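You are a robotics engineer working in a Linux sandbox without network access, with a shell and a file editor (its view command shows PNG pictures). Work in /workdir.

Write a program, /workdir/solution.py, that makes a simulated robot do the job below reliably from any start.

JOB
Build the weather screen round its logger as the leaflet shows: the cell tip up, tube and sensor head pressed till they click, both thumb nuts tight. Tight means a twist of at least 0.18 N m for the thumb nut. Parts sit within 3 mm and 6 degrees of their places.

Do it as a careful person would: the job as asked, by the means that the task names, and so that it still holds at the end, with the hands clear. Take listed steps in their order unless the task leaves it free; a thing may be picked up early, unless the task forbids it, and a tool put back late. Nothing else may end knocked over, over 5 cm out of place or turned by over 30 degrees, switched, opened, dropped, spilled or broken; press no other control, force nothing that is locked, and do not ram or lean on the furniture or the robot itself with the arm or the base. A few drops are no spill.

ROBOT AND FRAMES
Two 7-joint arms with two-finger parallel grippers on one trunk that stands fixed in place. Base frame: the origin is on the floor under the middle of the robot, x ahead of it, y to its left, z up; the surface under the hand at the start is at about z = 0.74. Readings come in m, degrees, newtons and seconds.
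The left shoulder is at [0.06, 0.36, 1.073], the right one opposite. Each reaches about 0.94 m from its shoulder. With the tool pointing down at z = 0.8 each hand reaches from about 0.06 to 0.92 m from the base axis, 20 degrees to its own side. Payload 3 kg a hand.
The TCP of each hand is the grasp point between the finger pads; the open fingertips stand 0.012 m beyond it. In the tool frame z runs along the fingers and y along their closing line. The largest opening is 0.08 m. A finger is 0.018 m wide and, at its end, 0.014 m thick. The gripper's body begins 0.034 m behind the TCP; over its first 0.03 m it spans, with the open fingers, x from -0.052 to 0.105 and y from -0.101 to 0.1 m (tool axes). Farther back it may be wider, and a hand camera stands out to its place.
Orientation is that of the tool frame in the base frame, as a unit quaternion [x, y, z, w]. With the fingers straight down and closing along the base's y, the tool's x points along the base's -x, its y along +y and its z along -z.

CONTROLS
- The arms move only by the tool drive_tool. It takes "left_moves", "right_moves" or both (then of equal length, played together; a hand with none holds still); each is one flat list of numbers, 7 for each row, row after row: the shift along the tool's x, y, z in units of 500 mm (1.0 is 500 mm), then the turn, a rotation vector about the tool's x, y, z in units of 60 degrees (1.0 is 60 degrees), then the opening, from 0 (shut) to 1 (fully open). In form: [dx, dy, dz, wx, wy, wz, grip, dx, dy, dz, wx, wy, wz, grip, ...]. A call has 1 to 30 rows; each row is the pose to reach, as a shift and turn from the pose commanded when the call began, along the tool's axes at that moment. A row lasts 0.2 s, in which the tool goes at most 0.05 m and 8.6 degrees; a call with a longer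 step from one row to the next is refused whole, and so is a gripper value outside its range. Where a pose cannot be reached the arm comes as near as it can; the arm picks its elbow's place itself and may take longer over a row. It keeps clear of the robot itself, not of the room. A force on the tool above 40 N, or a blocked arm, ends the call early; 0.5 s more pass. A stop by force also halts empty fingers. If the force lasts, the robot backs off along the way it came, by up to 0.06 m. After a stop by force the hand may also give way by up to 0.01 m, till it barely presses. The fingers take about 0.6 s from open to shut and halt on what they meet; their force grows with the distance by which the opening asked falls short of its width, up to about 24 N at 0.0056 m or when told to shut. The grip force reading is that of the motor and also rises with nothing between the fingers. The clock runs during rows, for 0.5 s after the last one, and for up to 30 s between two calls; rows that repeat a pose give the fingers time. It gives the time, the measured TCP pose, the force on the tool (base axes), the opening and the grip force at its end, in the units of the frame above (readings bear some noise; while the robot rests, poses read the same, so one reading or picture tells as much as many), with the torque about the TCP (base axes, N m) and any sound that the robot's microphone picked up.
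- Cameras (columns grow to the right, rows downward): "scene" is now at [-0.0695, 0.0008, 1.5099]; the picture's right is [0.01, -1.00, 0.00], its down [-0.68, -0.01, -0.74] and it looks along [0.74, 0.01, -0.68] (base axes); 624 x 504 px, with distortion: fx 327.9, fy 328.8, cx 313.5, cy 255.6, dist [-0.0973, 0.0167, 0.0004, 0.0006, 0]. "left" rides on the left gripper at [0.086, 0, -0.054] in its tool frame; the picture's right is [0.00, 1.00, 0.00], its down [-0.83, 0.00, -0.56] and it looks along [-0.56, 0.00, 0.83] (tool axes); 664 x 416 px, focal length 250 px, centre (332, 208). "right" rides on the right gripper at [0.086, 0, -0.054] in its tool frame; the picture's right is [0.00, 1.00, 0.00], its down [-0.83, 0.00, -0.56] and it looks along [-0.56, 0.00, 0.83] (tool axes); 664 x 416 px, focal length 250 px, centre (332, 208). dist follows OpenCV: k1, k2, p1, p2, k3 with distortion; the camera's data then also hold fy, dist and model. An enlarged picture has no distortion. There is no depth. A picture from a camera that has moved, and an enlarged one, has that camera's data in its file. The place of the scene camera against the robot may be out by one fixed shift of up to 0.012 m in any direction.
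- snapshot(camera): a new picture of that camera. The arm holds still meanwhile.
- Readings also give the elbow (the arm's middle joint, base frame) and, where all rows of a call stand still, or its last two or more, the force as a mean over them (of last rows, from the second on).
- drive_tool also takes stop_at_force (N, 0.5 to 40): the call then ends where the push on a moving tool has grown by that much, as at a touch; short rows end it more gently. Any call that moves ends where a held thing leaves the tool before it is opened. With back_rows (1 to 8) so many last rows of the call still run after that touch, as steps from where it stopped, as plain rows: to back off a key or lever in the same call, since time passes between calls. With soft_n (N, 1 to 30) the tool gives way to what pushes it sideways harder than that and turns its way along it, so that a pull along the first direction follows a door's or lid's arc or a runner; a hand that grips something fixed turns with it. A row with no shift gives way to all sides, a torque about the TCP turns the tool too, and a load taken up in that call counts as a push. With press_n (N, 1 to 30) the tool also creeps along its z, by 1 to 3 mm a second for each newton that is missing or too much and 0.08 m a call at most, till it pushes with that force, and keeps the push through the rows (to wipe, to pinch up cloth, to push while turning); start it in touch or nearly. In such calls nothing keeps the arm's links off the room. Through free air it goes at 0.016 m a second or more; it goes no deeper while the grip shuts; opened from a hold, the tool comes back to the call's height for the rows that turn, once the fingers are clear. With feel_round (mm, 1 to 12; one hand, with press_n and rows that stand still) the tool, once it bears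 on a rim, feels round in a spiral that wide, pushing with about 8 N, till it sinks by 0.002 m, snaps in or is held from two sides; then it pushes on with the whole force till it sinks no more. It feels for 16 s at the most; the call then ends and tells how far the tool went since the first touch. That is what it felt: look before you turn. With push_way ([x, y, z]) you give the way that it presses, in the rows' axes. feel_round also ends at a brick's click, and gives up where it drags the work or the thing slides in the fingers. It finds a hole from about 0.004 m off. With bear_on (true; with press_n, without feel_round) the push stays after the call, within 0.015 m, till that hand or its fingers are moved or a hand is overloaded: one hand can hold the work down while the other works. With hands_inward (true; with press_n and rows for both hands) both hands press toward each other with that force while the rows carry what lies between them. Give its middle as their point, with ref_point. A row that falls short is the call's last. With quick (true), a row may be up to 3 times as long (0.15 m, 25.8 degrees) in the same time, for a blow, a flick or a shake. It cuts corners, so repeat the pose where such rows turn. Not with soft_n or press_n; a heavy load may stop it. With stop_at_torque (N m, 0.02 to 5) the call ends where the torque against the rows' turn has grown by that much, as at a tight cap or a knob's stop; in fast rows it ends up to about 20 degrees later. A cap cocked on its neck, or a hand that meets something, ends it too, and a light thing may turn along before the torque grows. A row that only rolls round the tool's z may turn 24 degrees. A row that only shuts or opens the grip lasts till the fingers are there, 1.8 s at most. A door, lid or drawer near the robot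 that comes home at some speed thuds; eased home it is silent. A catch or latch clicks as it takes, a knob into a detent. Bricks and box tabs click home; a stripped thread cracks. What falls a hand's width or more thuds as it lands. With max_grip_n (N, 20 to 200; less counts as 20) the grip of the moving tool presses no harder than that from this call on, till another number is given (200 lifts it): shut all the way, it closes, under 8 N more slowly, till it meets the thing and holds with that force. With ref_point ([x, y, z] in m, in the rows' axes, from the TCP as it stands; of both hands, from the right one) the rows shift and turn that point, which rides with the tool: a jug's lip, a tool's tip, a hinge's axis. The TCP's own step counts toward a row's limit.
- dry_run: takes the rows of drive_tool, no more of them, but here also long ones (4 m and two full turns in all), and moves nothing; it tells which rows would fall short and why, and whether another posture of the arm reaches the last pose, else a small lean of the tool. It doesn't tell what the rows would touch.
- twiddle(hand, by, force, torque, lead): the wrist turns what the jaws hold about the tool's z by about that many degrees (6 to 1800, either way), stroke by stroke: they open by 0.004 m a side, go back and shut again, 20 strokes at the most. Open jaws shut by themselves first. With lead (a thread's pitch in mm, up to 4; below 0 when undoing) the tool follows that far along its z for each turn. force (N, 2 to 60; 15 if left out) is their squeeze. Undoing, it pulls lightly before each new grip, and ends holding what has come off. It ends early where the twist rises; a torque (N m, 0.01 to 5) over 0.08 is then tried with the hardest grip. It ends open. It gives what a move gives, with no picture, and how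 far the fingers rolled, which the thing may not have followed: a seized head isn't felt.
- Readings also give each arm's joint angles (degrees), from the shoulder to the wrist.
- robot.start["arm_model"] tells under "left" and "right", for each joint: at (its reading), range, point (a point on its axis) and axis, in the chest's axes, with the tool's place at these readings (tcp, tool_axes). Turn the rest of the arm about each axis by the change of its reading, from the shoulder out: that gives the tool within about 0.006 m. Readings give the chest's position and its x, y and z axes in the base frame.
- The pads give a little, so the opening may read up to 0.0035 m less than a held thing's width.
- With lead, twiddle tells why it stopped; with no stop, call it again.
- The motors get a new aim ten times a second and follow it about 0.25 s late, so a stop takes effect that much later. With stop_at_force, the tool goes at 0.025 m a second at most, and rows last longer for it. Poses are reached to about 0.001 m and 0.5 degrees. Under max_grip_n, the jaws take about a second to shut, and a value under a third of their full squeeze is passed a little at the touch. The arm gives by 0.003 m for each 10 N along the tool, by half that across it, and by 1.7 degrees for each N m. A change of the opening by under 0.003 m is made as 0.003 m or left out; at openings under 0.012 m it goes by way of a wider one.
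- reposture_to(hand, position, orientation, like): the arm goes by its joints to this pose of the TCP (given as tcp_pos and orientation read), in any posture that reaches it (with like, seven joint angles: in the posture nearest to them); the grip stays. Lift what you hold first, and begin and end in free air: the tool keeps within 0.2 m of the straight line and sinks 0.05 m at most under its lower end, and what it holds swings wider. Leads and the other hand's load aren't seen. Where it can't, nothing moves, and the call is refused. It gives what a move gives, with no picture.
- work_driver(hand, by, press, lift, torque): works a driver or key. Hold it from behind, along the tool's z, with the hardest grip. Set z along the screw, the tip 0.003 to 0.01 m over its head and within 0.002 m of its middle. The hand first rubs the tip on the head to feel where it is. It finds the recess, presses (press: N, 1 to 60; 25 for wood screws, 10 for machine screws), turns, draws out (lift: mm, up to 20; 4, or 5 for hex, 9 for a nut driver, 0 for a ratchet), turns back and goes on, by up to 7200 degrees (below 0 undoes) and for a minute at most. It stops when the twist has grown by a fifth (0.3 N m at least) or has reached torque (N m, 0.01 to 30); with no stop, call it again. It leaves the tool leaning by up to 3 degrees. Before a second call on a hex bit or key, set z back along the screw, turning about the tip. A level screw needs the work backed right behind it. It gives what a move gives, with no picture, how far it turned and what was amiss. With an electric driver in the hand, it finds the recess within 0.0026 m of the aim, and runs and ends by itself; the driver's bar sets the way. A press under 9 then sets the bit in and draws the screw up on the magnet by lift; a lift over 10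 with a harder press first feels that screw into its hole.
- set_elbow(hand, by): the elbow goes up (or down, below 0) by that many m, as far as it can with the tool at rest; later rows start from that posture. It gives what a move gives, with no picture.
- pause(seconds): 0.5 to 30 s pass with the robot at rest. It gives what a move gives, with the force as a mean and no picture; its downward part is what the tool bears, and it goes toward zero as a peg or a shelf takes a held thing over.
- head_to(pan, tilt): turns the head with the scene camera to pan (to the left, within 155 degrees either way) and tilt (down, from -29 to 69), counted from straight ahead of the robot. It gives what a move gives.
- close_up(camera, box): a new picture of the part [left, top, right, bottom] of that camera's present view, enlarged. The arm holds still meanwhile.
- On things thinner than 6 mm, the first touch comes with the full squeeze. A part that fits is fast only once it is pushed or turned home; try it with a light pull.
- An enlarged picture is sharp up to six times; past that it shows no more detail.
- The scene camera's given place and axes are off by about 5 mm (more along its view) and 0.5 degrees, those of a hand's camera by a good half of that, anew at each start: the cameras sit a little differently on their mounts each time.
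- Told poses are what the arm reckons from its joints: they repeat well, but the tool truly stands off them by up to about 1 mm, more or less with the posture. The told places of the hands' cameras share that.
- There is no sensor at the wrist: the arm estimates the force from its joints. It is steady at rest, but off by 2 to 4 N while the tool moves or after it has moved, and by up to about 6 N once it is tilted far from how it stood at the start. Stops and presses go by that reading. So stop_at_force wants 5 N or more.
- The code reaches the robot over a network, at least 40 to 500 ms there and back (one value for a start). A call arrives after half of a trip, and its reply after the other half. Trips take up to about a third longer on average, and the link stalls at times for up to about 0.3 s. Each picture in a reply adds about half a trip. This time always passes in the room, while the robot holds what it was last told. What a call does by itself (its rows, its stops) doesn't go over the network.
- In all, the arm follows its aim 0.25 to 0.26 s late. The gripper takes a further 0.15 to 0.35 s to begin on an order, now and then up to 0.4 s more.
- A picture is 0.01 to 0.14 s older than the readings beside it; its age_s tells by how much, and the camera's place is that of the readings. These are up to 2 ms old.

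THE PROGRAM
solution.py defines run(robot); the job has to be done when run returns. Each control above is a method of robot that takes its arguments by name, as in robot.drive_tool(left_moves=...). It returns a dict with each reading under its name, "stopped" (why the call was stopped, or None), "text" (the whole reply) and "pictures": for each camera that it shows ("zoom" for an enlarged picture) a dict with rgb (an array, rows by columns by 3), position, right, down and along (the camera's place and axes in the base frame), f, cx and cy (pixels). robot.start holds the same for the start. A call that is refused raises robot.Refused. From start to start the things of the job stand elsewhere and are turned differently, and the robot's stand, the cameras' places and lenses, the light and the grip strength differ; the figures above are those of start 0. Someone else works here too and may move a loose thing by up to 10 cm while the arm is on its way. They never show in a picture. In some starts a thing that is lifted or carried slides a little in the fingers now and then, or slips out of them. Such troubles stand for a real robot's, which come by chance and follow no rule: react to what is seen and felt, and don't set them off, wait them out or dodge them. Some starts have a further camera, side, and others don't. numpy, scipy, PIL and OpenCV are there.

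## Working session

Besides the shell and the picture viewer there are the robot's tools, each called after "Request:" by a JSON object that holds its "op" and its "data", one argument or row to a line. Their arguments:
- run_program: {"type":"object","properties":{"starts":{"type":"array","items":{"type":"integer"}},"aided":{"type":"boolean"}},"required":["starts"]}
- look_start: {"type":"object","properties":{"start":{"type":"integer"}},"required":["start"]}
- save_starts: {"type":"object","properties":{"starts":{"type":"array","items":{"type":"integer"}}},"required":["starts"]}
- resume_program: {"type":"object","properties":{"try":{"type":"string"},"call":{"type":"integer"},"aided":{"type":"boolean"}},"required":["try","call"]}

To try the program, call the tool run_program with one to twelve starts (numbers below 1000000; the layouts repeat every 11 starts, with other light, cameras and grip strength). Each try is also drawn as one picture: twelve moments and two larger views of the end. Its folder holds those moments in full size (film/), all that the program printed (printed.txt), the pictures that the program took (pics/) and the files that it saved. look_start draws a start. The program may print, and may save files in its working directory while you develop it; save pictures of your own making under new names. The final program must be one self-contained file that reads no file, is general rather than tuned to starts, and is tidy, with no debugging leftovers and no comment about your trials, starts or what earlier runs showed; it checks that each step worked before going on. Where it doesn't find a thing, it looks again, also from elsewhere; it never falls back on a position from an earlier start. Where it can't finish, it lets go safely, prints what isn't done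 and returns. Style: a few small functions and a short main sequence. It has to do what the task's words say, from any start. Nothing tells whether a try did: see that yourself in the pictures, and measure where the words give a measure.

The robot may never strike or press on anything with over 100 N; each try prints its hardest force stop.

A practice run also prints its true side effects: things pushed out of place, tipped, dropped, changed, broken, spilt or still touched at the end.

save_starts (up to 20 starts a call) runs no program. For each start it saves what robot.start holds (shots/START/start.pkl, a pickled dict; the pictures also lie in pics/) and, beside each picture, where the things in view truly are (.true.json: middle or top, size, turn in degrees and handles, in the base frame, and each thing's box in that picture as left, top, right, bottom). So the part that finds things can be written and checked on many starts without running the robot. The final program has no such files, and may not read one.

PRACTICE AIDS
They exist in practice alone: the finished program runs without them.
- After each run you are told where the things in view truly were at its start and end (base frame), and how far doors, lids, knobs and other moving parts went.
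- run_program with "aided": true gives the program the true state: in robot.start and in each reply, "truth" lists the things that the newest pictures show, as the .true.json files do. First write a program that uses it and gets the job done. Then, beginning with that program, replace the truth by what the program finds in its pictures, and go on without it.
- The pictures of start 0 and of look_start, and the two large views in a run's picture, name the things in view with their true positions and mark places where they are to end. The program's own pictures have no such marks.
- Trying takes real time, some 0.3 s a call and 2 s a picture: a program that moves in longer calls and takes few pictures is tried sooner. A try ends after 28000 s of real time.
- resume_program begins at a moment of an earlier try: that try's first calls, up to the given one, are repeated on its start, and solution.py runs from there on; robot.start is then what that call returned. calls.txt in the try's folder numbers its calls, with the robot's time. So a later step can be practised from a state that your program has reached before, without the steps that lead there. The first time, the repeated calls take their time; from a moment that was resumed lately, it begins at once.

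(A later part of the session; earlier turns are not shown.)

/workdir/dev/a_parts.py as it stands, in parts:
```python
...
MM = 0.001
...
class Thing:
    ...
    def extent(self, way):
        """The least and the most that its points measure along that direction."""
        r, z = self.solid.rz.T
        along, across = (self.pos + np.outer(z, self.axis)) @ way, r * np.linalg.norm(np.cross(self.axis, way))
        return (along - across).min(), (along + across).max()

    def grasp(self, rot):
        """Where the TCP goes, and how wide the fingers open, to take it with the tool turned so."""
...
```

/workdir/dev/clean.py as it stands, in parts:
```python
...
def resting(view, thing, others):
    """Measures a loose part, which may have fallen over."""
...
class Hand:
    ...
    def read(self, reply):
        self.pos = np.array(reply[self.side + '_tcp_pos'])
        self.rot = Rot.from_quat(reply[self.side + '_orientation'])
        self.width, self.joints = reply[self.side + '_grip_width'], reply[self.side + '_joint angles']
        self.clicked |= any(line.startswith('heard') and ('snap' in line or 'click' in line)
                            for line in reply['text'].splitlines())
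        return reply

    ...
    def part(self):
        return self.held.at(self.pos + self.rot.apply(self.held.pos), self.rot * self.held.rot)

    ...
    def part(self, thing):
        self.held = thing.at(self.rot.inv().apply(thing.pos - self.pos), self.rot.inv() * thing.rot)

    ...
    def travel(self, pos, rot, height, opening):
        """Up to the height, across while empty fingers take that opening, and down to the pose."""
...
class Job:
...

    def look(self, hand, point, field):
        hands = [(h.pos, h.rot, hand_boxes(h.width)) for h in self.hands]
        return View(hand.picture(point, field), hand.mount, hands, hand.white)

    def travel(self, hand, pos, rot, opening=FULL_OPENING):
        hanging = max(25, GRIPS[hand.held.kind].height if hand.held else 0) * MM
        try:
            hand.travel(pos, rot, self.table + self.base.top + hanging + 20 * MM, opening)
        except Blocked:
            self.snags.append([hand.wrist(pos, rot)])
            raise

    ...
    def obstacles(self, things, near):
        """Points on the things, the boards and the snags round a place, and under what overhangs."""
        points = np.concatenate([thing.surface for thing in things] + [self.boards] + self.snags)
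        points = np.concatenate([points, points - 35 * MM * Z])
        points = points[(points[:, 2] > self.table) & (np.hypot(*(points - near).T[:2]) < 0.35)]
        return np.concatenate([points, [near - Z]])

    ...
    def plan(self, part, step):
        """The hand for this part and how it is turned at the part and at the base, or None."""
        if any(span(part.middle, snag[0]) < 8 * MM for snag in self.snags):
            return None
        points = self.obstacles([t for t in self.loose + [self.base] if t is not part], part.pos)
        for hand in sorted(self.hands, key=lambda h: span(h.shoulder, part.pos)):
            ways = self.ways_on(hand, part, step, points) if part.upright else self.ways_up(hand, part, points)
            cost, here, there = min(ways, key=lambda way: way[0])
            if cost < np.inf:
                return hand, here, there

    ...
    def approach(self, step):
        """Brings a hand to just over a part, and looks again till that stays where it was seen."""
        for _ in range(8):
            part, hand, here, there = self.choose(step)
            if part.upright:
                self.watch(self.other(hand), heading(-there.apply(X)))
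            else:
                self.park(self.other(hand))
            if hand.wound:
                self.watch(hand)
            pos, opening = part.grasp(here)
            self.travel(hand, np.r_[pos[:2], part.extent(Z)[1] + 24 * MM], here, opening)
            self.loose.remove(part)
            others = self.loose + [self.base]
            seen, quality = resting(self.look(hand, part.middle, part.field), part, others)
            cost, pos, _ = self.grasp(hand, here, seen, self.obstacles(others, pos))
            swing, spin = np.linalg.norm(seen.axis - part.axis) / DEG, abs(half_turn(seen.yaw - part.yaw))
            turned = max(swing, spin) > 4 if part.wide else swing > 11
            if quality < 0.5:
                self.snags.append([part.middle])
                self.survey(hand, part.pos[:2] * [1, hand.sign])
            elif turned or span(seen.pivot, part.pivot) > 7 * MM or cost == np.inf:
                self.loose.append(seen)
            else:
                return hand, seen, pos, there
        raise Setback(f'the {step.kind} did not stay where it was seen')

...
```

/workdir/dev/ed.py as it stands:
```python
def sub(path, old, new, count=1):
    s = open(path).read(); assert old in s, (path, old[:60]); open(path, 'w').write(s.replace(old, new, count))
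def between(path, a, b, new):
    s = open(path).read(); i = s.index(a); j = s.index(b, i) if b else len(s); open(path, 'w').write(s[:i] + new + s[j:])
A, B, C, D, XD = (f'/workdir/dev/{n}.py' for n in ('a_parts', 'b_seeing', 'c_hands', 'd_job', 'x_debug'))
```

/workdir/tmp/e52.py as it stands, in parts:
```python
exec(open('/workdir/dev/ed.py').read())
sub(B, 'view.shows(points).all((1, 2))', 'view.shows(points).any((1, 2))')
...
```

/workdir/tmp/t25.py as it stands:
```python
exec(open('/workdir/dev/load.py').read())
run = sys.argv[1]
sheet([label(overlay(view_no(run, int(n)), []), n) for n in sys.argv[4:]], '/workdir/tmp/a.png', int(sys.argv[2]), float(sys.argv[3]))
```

```bash
cd /workdir; grep -A60 "DROP cell" runs/056_start146/log.txt | grep -v "align\|locate\|is_home\|height" | sed 's/spacer([0-9,-]*) *//g; s/ring([0-9,-]*) *//g' | cut -c1-230 | head -32; echo; grep -A400 "DROP cell" runs/056_start140/log.txt | grep -v "align\|locate\|is_home\|height\|left (\|wound\|None$" | sed 's/spacer([0-9,-]*) *//g; s/ring([0-9,-]*) *//g' | cut -c1-170 | awk '/lying/{if($0~/cell/ && n++%6==0)print; next} /survey/{if(m++%6==0)print; next} {print}' | head -70
```

```text
 125.4 SETBACK DROP cell 0 call 74
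 143.2   fit26 v[22] lying q=0.94 cell [ 822.1 -379.8  754.7] tilt [ 36.3 -44.2] yaw 41.1 [ 0.6 -0.8 -0.1]
 143.2 survey v22 right (0.66, 0.3) head(799,-430,750) nut(912,-419,748) nut(862,-394,748) roof(849,-204,739) cell_(822,-380,755)
 148.9   fit27 v[23] lying q=0.96 cell [ 834.9 -399.1  748.9] tilt [-34.4  43.9] yaw 16.2 [-0.6  0.8  0.2]
 148.9 survey v23 right (0.87, 0.3) head(798,-430,749) cell_(820,-380,755) nut(862,-395,748) nut(912,-420,748) roof(850,-204,739)
 157.1 survey v24 left (0.66, 0.3) head(798,-430,749) cell_(820,-380,755) nut(862,-395,748) nut(912,-420,748) roof(850,-204,739) 
 161.8 survey v25 left (0.87, 0.3) head(798,-430,749) cell_(820,-380,755) nut(862,-395,748) nut(912,-420,748) roof(850,-204,739) 
 166.6 STEP 13 Step(kind='cell', x=0, mouth=125, leave=111, home=111) call 93 q3 [0, -13]
 166.6  plan cell [ 820.3 -380.4  754.5] tilt [ 34.4 -43.9] yaw 16.2 None
 169.9   fit32 v[28] lying q=0.97 cell [ 822.6 -380.2  754.5] tilt [ 36.  -44.5] yaw 39.9 [ 0.6 -0.8 -0. ]
 169.9 survey v28 right (0.66, 0.3) head(798,-430,749) nut(862,-395,748) nut(912,-420,748) roof(850,-204,739) cell_(823,-380,754) 
 169.9  plan cell [ 822.6 -380.2  754.5] tilt [ 36.  -44.5] yaw 39.9 ('right', '(-39,-2)', False)
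 184.5    #100 right [ 840.  -392.3  797.3] w 30.5 F [-1.1, 1.8, 6.0] ['stopped in row 2 (right hand): the force on the tool passed its limit at 48 N (the readings are from after the stop); the commanded pose is now the me']
 184.5 SETBACK the right hand did not get where it was sent call 100
 197.0   fit37 v[31] lying q=0.95 cell [ 823.8 -380.4  754.1] tilt [ 35.9 -44.7] yaw 39.5 [ 0.6 -0.8 -0. ]
 197.0 survey v31 right (0.66, 0.3) head(798,-430,749) nut(862,-395,748) nut(912,-420,748) roof(850,-204,739) cell_(824,-380,754)
 202.6   fit38 v[32] lying q=0.96 cell [ 821.  -380.4  756.8] tilt [ 34.5 -44.1] yaw 57.6 [ 0.6 -0.8 -0.2]
 202.6 survey v32 right (0.87, 0.3) head(800,-431,749) nut(864,-396,747) cell_(821,-380,757) nut(913,-420,748) roof(850,-204,739)
 210.8 survey v33 left (0.66, 0.3) head(800,-431,749) nut(864,-396,747) cell_(821,-380,757) nut(913,-420,748) roof(850,-204,739) 
 215.7 survey v34 left (0.87, 0.3) head(800,-431,749) nut(864,-396,747) cell_(821,-380,757) nut(913,-420,748) roof(850,-204,739) 
 220.8 STEP 13 Step(kind='cell', x=0, mouth=125, leave=111, home=111) call 118 q3 [5, -5]
 220.8  plan cell [ 821.  -380.4  756.8] tilt [ 34.5 -44.1] yaw 57.6 ('right', '(-52,22)', False)
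 234.7    #124 right [ 834.8 -393.1  796.2] w 26.6 F [-1.1, 1.5, 5.5] ['stopped in row 2 (right hand): the force on the tool passed its limit at 49 N (the readings are from after the stop); the commanded pose is now the me']
 234.7 SETBACK the right hand did not get where it was sent call 124
 239.0 STEP 14 Step(kind='head', x=0, mouth=135.3, leave=117.5, home=117.5) call 126 q3 [-14, -10]
 239.0  plan head [ 799.7 -430.6  749.3] tilt [0. 0.] yaw 0.0 ('right', '(24,30)', '(-7,30)')
 247.8   fit43 v[37] standing q=0.91 head [ 799.2 -430.3  749.4] tilt [0. 0.] yaw 0.0
 251.6   lower 17.2 -> 17.0
 258.0    #136 right [ 798.7 -429.8  921.2] w 35.8 F [1.0, 3.0, -0.8] ['heard: thud']
 258.0 SETBACK DROP head 1 call 137
 274.0 survey v40 right (0.66, 0.3) nut(864,-396,747) nut(913,-420,748) roof(850,-204,739) head(801,-431,749) 
 285.7   fit48 v[41] lying q=0.85 head [994.1 -44.5 754.6] tilt [ 0.1 57.3] yaw -0.1 [ 0.  1. -0.]

 146.2 SETBACK DROP cell 2 call 76
 163.8   fit24 v[22] lying q=0.84 cell [ 760.2 -347.5  742.7] tilt [10.5 55.9] yaw -10.6 [0.2 1.  0.1]
 163.8 survey v22 right (0.66, 0.3) nut(838,-381,748) nut(892,-394,748) roof(819,-226,740) head(786,-429,749) cell_(760,-347,743)
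 189.4 STEP 13 Step(kind='cell', x=0, mouth=125, leave=111, home=111) call 94 q3 [-5, -6]
 189.4  plan cell [ 756.2 -348.2  746.4] tilt [13.4 55.7] yaw -13.5 ('right', '(-80,22)', False)
 202.0   fit30 v[28] standing q=0.35 cell [ 759.8 -327.4  738.5] tilt [0. 0.] yaw 0.0
 207.6    #100 right [ 755.3 -324.2  754.6] w 34.7 F [-0.9, -0.2, -0.5] ['stopped in row 9 (right hand): the force on the tool passed its limit at 40 N (the readings are 
 207.6   lower 22.3 -> 19.3
 216.7   set_down [ 740.  -140.   766.7] (-60,-40) axis [18.1 58.7 78.9]
 229.1   lower 18.0 -> 16.1
 266.1   fit35 v[33] lying q=0.94 cell [ 727.2 -112.7  741.7] tilt [ 28.5 -49.5] yaw 27.5 [ 0.5 -0.9  0.1]
 295.9  plan cell [ 740.6 -138.1  744.8] tilt [-29.3  49.2] yaw 29.0 ('right', '(-59,-10)', False)
 310.8   fit38 v[37] standing q=0.05 cell [ 731.2 -138.   737.6] tilt [0. 0.] yaw 0.0
 317.4 survey v38 right [0.7 0.1] head(787,-433,750) roof(822,-225,741) cell_(740,-214,746)
 317.4  plan cell [ 739.6 -214.1  746.1] tilt [-12.2  55.7] yaw 12.4 ('right', '(-78,6)', False)
 329.5   fit40 v[39] standing q=0.31 cell [ 733.1 -197.6  736.1] tilt [0. 0.] yaw 0.0
 335.2   lower 21.7 -> 19.1
 344.6   set_down [ 740.  -140.   762.1] (-60,-35) axis [-42.   63.9  64.4]
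 357.0   lower 18.0 -> 16.7
 373.8   fit43 v[42] lying q=0.88 cell [ 743.5 -139.8  743. ] tilt [-35.5  44.5] yaw 34.7 [-0.6  0.8  0.1]
 443.1 survey v50 right (0.9, 0.1) head(787,-433,750) roof(822,-226,740) cell_(744,-143,745) 
 487.5 SETBACK no cell was found within reach call 201
 505.5   fit53 v[58] lying q=0.88 cell [ 743.8 -139.6  742.9] tilt [-35.4  44.5] yaw 34.4 [-0.6  0.8  0.1]
 532.1 STEP 13 Step(kind='cell', x=0, mouth=125, leave=111, home=111) call 219 q3 [5, -14]
 532.1  plan cell [ 739.1 -141.7  746.4] tilt [-26.5  49.2] yaw 28.3 ('right', '(-62,-10)', False)
 544.2   fit60 v[64] standing q=0.33 cell [ 734.5 -134.8  734.4] tilt [0. 0.] yaw 0.0
 544.2  plan cell [ 740.7 -145.   747.2] tilt [-30.7  48.3] yaw 31.9 ('right', '(-58,-10)', False)
 547.3   fit62 v[65] standing q=0.39 cell [ 731.8 -130.   739.9] tilt [0. 0.] yaw 0.0
 552.9   lower 23.4 -> 21.6
 561.4   set_down [620. -20. 759.] (90,-30) axis [ -0.2 -94.7  32.2]
 573.2   lower 18.0 -> 16.1
 581.2  plan cell [623.6  -6.8 745.9] tilt [ -8.3 -56.3] yaw -4.3 ('right', '(82,22)', False)
 592.6   fit65 v[68] standing q=0.21 cell [622.7 -15.  736. ] tilt [0. 0.] yaw 0.0
 592.6   fit66 v[68] lying q=0.91 cell [621.   -7.8 747.9] tilt [ -0.5 -57.3] yaw -1.3 [-0. -1.  0.]
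 592.6  plan cell [621.   -7.8 747.9] tilt [ -0.5 -57.3] yaw -1.3 ('right', '(89,22)', False)
 595.6   fit67 v[69] standing q=0.25 cell [620.6 -23.5 740.6] tilt [0. 0.] yaw 0.0
 601.3   lower 24.0 -> 21.4
 609.9   set_down [620.  -20.  762.4] (90,-35) axis [  1.7 -52.4  85.1]
 621.8   lower 18.0 -> 14.5
 630.1 survey v71 right [0.6 0. ] head(787,-433,750) roof(822,-226,740) cell_(615,-30,765)
 630.1  plan cell [615.5 -30.3 764.6] tilt [ 0. -0.] yaw 0.0 ('right', '(-0,22)', False)
 640.9   fit69 v[72] standing q=0.21 cell [619.2 -27.1 740.1] tilt [0. 0.] yaw 0.0
 640.9  plan cell [620.6 -20.5 747.7] tilt [ -0.7 -57.3] yaw -0.4 ('right', '(89,14)', False)
 651.5   fit71 v[73] standing q=0.26 cell [620.5 -36.7 740.2] tilt [0. 0.] yaw 0.0
 657.0   lower 22.7 -> 21.1
 665.5   set_down [ 740.  -140.   761.7] (-60,-35) axis [-33.2  53.2  77.9]
 677.6    #277 right [ 740.  -140.5  763.3] w 13.3 F [0.6, 0.4, -0.4] ["stopped in row 14 (right hand): the force on the tool changed by as much as was asked; the command
 677.6   lower 18.0 -> 13.0
 686.0  plan cell [ 745.5 -141.8  745.1] tilt [-23.2  52.2] yaw 24.0 ('right', '(-54,-10)', False)
 696.9   fit74 v[76] standing q=0.19 cell [ 740.2 -129.5  736.3] tilt [0. 0.] yaw 0.0
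 702.2   lower 20.5 -> 18.6
 710.6   set_down [620.  -20.  758.7] (90,-30) axis [-19.9 -94.3  26.7]
 722.7   lower 18.0 -> 17.9
 730.4   fit76 v[78] lying q=0.57 cell [623.6 -11.5 746.2] tilt [-12.8 -55.9] yaw -12.9 [-0.2 -1.  -0. ]
 730.4  plan cell [623.6 -11.5 746.2] tilt [-12.8 -55.9] yaw -12.9 ('right', '(77,22)', False)
 741.4   fit77 v[79] standing q=0.25 cell [623.  -25.2 738.8] tilt [0. 0.] yaw 0.0
 741.4  plan cell [620.7 -12.8 748.1] tilt [ -1.2 -57.3] yaw -1.2 ('right', '(89,22)', False)
 750.4   fit79 v[80] standing q=0.25 cell [620.7 -27.8 740.5] tilt [0. 0.] yaw 0.0
 756.1   lower 24.6 -> 21.7
 764.9   set_down [620.  -20.  762.9] (90,-35) axis [  1.1 -53.7  84.3]
 776.8   lower 18.0 -> 15.3
 784.9  plan cell [621.4 -22.6 751.4] tilt [ -7.5 -55.5] yaw -7.7 ('right', '(82,14)', False)
 795.7   fit82 v[83] standing q=0.35 cell [620.7 -37.4 739.5] tilt [0. 0.] yaw 0.0
 795.7  plan cell [620.9 -22.4 748. ] tilt [ -0.7 -57.3] yaw -0.7 ('right', '(89,14)', False)
 798.6   fit84 v[84] standing q=0.31 cell [620.8 -38.9 740.7] tilt [0. 0.] yaw 0.0
 804.1   lower 23.9 -> 22.1
 812.6   set_down [ 740.  -140.   761.8] (-60,-35) axis [-32.6  54.7  77.1]
 824.9   lower 18.0 -> 18.0
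 833.0   fit86 v[86] lying q=0.79 cell [ 730.9 -121.4  744.5] tilt [ 29.1 -49.3] yaw 29.5 [ 0.5 -0.9  0. ]
 833.0 SETBACK the cell would not stand call 342
```

```bash
cd /workdir; grep -A75 "no head was found" runs/056_start140/log.txt | grep -v "align\|locate\|is_home\|height\|left (\|wound\|lying" | sed 's/spacer([0-9,-]*) *//g; s/ring([0-9,-]*) *//g' | cut -c1-170 | head -24;  grep -A200 "DROP head" runs/056_start140/log.txt | grep -v "align\|locate\|is_home\|height\|left (\|wound\|lying\|None$\|in_fing\|survey" | cut -c1-170 | head -34; python tmp/t25.py 056_start140 4 0.6 22 23 28 31
```

```text
1551.0 SETBACK no head was found within reach call 591
1559.7 STEP 18 Step(kind='nut', x=-43, mouth=136.5, leave=129, home=129) call 593 q3 [11, -2]
1564.2 survey v154 right (0.66, 0.3) roof(822,-226,740) 
1580.6 survey v156 right (0.87, 0.3) roof(822,-226,740) nut_(954,-489,756)
1580.6  plan nut [ 953.7 -489.4  756.2] tilt [-36.8  43.4] yaw 52.0 None
1590.3  plan nut [ 953.7 -489.4  756.2] tilt [-36.8  43.4] yaw 52.0 None
1598.1 survey v158 right (0.76, 0.0) roof(822,-226,740) nut_(954,-489,756) 
1598.1  plan nut [ 953.7 -489.4  756.2] tilt [-36.8  43.4] yaw 52.0 None
1605.8  plan nut [ 953.7 -489.4  756.2] tilt [-36.8  43.4] yaw 52.0 None
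1613.4 survey v160 right (0.6, 0.05) roof(822,-226,740) nut_(954,-489,756) head(601,-105,740)
1613.4  plan nut [ 953.7 -489.4  756.2] tilt [-36.8  43.4] yaw 52.0 None
1621.2  plan nut [ 953.7 -489.4  756.2] tilt [-36.8  43.4] yaw 52.0 None
1628.7 survey v162 right (0.9, 0.1) roof(822,-226,740) nut_(954,-489,756) head(601,-105,741) 
1628.7  plan nut [ 953.7 -489.4  756.2] tilt [-36.8  43.4] yaw 52.0 None
1636.2  plan nut [ 953.7 -489.4  756.2] tilt [-36.8  43.4] yaw 52.0 None
1644.3 survey v164 right (0.58, 0.45) roof(822,-226,740) nut_(954,-489,756) head(601,-105,741) 
1644.3  plan nut [ 953.7 -489.4  756.2] tilt [-36.8  43.4] yaw 52.0 None
1652.8  plan nut [ 953.7 -489.4  756.2] tilt [-36.8  43.4] yaw 52.0 None
1662.6 survey v166 right (0.86, 0.5) roof(822,-226,740) head(601,-105,741) nut_(960,-491,745) nut_(835,-390,775)
1662.6  plan nut [ 834.8 -390.1  775. ] tilt [51.5 14.5] yaw -106.4 ('right', '(16,6)', False)
1674.6   fit228 v[167] standing q=0.19 nut [ 856.7 -387.5  749.9] tilt [0. 0.] yaw 0.0
1680.1 survey v168 right [0.8 0.4] roof(822,-226,740) head(601,-105,741) nut_(892,-393,759) nut_(952,-487,753)
1680.1  plan nut [ 892.1 -392.6  758.8] tilt [-55.2   9.5] yaw -8.0 ('right', '(-10,22)', False)
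1689.9   fit231 v[169] standing q=0.19 nut [ 860.8 -386.9  750.9] tilt [0. 0.] yaw 0.0
 860.8 SETBACK DROP head 2 call 355
 918.8 STEP 14 Step(kind='head', x=0, mouth=135.3, leave=117.5, home=117.5) call 374 q3 [44, -5]
 918.8  plan head [ 780.3 -415.1  763.6] tilt [-5.6 56.9] yaw 5.6 ('right', '(-84,22)', False)
 931.1   fit102 v[96] standing q=0.35 head [ 779.2 -406.9  748.5] tilt [0. 0.] yaw 0.0
 937.6   lower 35.0 -> 32.8
 946.7   set_down [ 620.  -100.   761.8] (-0,-25) axis [-66.9  -0.3  74.3]
 957.4    #388 right [ 619.8 -100.7  763.1] w 25.7 F [0.8, 1.0, -2.5] ["stopped in row 14 (right hand): the force on the tool changed by as much as was asked; the command
 957.4   lower 18.0 -> 14.2
 964.4  plan head [644.7 -96.8 740.3] tilt [0. 0.] yaw 0.0 ('right', '(-0,15)', '(1,15)')
 984.6   fit104 v[99] standing q=0.53 head [643.7 -96.6 740.8] tilt [0. 0.] yaw 0.0
 984.6  plan head [655.4 -94.6 749.5] tilt [-53.2  -9. ] yaw -49.9 ('right', '(10,22)', False)
 996.0   fit106 v[100] standing q=0.50 head [643.4 -96.5 738.1] tilt [0. 0.] yaw 0.0
1002.6   lower 38.1 -> 35.2
1010.7   set_down [ 620.  -100.   760.7] (30,-25) axis [-36.8  -9.7  92.5]
1021.1   lower 18.0 -> 15.6
1028.3  plan head [ 604.1 -106.7  740.5] tilt [0. 0.] yaw 0.0 ('right', '(-0,15)', '(1,15)')
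1047.7   fit108 v[103] standing q=0.54 head [ 602.1 -106.7  740.9] tilt [0. 0.] yaw 0.0
1053.3   lower 18.1 -> 18.0
1062.4   sight: shift [2.  1.1 0.3] in base [ -0.8   2.7 149. ] dyaw -89.9 w 25.4
1067.8   lower 9.2 -> 9.8
1069.9    #435 right [742.5 -29.1 891.3] w 25.4 F [-0.2, 1.1, -0.5] ["stopped in row 6 (right hand): the force on the tool changed by as much as was asked; the commanded 
1069.9   lower 12.2 -> 3.7
1071.4   sight: shift [-0.9 -0.2 -0.1] in base [ -0.   -0.6 150.1] dyaw 90.0 w 25.4
1074.3   sight: shift [-0.1  0.1 -0.1] in base [  0.1   0.7 148.5] dyaw 89.9 w 25.4
1079.7   lower 8.8 -> 9.0
1081.9    #444 right [742.8 -28.6 890.9] w 25.4 F [0.0, 1.0, 0.4] ["stopped in row 6 (right hand): the force on the tool changed by as much as was asked; the commanded po
1081.9   lower 12.6 -> 4.5
1099.3   press 10 {'feel_round': 3} [-0.5  3.5  0.1]
1103.7   sight: shift [-1.2  0.1  0.3] in base [ -0.3  -1.1 149.3] dyaw 89.9 w 25.4
1106.6   sight: shift [ 0.1 -0.1  0.1] in base [  0.5   0.3 148.6] dyaw 89.8 w 25.4
1111.8   lower 8.3 -> 8.1
1113.8    #456 right [741.6 -28.6 890.9] w 25.4 F [-0.1, 0.0, -1.0] ["stopped in row 6 (right hand): the force on the tool changed by as much as was asked; the commanded 
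1113.8   lower 13.0 -> 4.5
1131.3   press 10 {'feel_round': 3} [-0.7  3.6 -0.1]
```

```bash
cd /workdir; python - <<'E'
exec(open('/workdir/dev/ed.py').read())
sub(D, """            pos, opening = part.grasp(here)
            self.travel(hand, np.r_[pos[:2], part.extent(Z)[1] + 24 * MM], here, opening)
            self.loose.remove(part)
            others = self.loose + [self.base]
            seen, quality = resting(self.look(hand, part.middle, part.field), part, others)
            cost, pos, _ = self.grasp(hand, here, seen, self.obstacles(others, pos))
""", """            points = self.obstacles(self.besides(part), part.pos)
            _, pos, opening = self.grasp(hand, here, part, points)
            self.travel(hand, np.r_[pos[:2], part.extent(Z)[1] + 24 * MM], here, opening)
            self.loose.remove(part)
            seen, quality = resting(self.look(hand, part.middle, part.field), part, self.besides(part))
            cost, pos, _ = self.grasp(hand, here, seen, points)
""")
sub(D, "self.obstacles([t for t in self.loose + [self.base] if t is not part], part.pos)", "self.obstacles(self.besides(part), part.pos)")
sub(D, """    def look(self, hand, point, field):""", """    def besides(self, part):
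        return [thing for thing in self.loose + [self.base] if thing is not part]

    def look(self, hand, point, field):""")
E
grep -A100 "DROP cell" runs/056_start143/log.txt | grep -v "align\|locate\|is_home\|height\|left (\|wound\|survey\|standing" | sed 's/tilt.*yaw [-0-9.]*//' | cut -c1-130 | head -34
```

```text
 186.1 SETBACK DROP cell 1 call 105
 201.7   fit33 v[31] lying q=0.97 cell [ 773.6 -369.   754. ]  [ 0.5 -0.9 -0.1]
 208.8   fit34 v[32] lying q=0.76 cell [ 781.6 -391.1  752.6]  [-0.4  0.9  0. ]
 227.2 STEP 13 Step(kind='cell', x=0, mouth=125, leave=111, home=111) call 123 q3 [-13, -5]
 227.2  plan cell [ 771.  -369.2  753.5]  ('right', '(-64,-34)', False)
 238.3   fit40 v[37] lying q=0.76 cell [ 771.3 -370.6  750.2]  [ 0.4 -0.9  0.2]
 238.3  plan cell [ 771.3 -370.6  750.2]  None
 247.2   fit41 v[38] lying q=0.92 cell [ 784.1 -389.5  751.8]  [-0.5  0.8  0.2]
 247.2  plan cell [ 771.5 -369.3  756.4]  ('right', '(-70,-34)', False)
 261.5   fit43 v[39] lying q=0.74 cell [ 770.9 -370.5  749.8]  [ 0.4 -0.9  0.2]
 261.5  plan cell [ 770.9 -370.5  749.8]  None
 270.3   fit44 v[40] lying q=0.95 cell [ 784.7 -389.5  751.6]  [-0.5  0.8  0.2]
 270.3  plan cell [ 771.9 -369.4  756.4]  ('right', '(-69,-34)', False)
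 284.4   fit46 v[41] lying q=0.73 cell [ 781.3 -391.9  752.7]  [-0.4  0.9 -0.1]
 284.4  plan cell [ 770.9 -370.   750.9]  None
 294.3   fit47 v[42] lying q=0.96 cell [ 773.1 -368.9  754.2]  [ 0.5 -0.9 -0.1]
 294.3  plan cell [ 773.1 -368.9  754.2]  ('right', '(-75,-34)', False)
 308.6   fit49 v[43] lying q=0.81 cell [ 781.  -392.3  752.3]  [-0.4  0.9 -0.1]
 308.6  plan cell [ 770.8 -370.3  750.5]  None
 317.8   fit50 v[44] lying q=0.94 cell [ 770.  -369.2  759. ]  [ 0.5 -0.8 -0.2]
 317.8  plan cell [ 770.  -369.2  759. ]  ('right', '(-69,-34)', False)
 331.8   fit52 v[45] lying q=0.79 cell [ 770.9 -369.3  753.6]  [ 0.4 -0.9  0. ]
 331.8  plan cell [ 770.9 -369.3  753.6]  ('right', '(-65,-34)', False)
 334.4   fit54 v[46] lying q=0.72 cell [ 771.3 -370.6  749.9]  [ 0.4 -0.9  0.2]
 334.4  plan cell [ 771.3 -370.6  749.9]  None
 343.2   fit55 v[47] lying q=0.90 cell [ 784.6 -390.6  752.3]  [-0.5  0.9  0.1]
 343.2  plan cell [ 773.6 -369.   754.1]  ('right', '(-75,-34)', False)
 357.3   fit57 v[48] lying q=0.81 cell [ 781.3 -391.5  756.5]  [-0.4  0.9 -0.2]
 357.3  plan cell [ 770.9 -370.2  751.2]  ('right', '(-64,-34)', False)
 365.4   fit59 v[49] lying q=0.75 cell [ 771.1 -370.5  749.9]  [ 0.4 -0.9  0.2]
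 365.4 SETBACK the cell did not stay where it was seen call 174
 379.5   fit64 v[52] lying q=0.96 cell [ 773.8 -368.9  753.9]  [ 0.4 -0.9 -0. ]
 386.3   fit65 v[53] lying q=0.91 cell [ 781.8 -391.3  745.9]  [-0.4  0.9  0.3]
 404.6 STEP 13 Step(kind='cell', x=0, mouth=125, leave=111, home=111) call 192 q3 [-33, -1]
```

```bash
cd /workdir; mkdir -p dev/v057; cp dev/[abcd]_*.py dev/v057/; sh dev/build.sh clean; awk 'length>120' solution.py | wc -l; python -m pyflakes solution.py 2>&1 | head -3; diff dev/v053/d_job.py dev/d_job.py | head -40
```

```text
1266 dev/clean.py
0
python3.13: No module named pyflakes
28a29,31
>     def besides(self, part):
>         return [thing for thing in self.loose + [self.base] if thing is not part]
> 
113c116,117
<         pos[2] = max(pos[2], self.table + FINGERTIPS)
---
>         on_board = part.extent(Z)[0] > self.table + 0.4 * BOARD
>         pos[2] = max(pos[2], self.table + BOARD * on_board + FINGERTIPS)
151c155
<         points = self.obstacles([t for t in self.loose + [self.base] if t is not part], part.pos)
---
>         points = self.obstacles(self.besides(part), part.pos)
182c186,187
<             pos, opening = part.grasp(here)
---
>             points = self.obstacles(self.besides(part), part.pos)
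>             _, pos, opening = self.grasp(hand, here, part, points)
185,187c190,191
<             others = self.loose + [self.base]
<             seen, quality = resting(self.look(hand, part.middle, part.field), part, others)
<             cost, pos, _ = self.grasp(hand, here, seen, self.obstacles(others, pos))
---
>             seen, quality = resting(self.look(hand, part.middle, part.field), part, self.besides(part))
>             cost, pos, _ = self.grasp(hand, here, seen, points)
```

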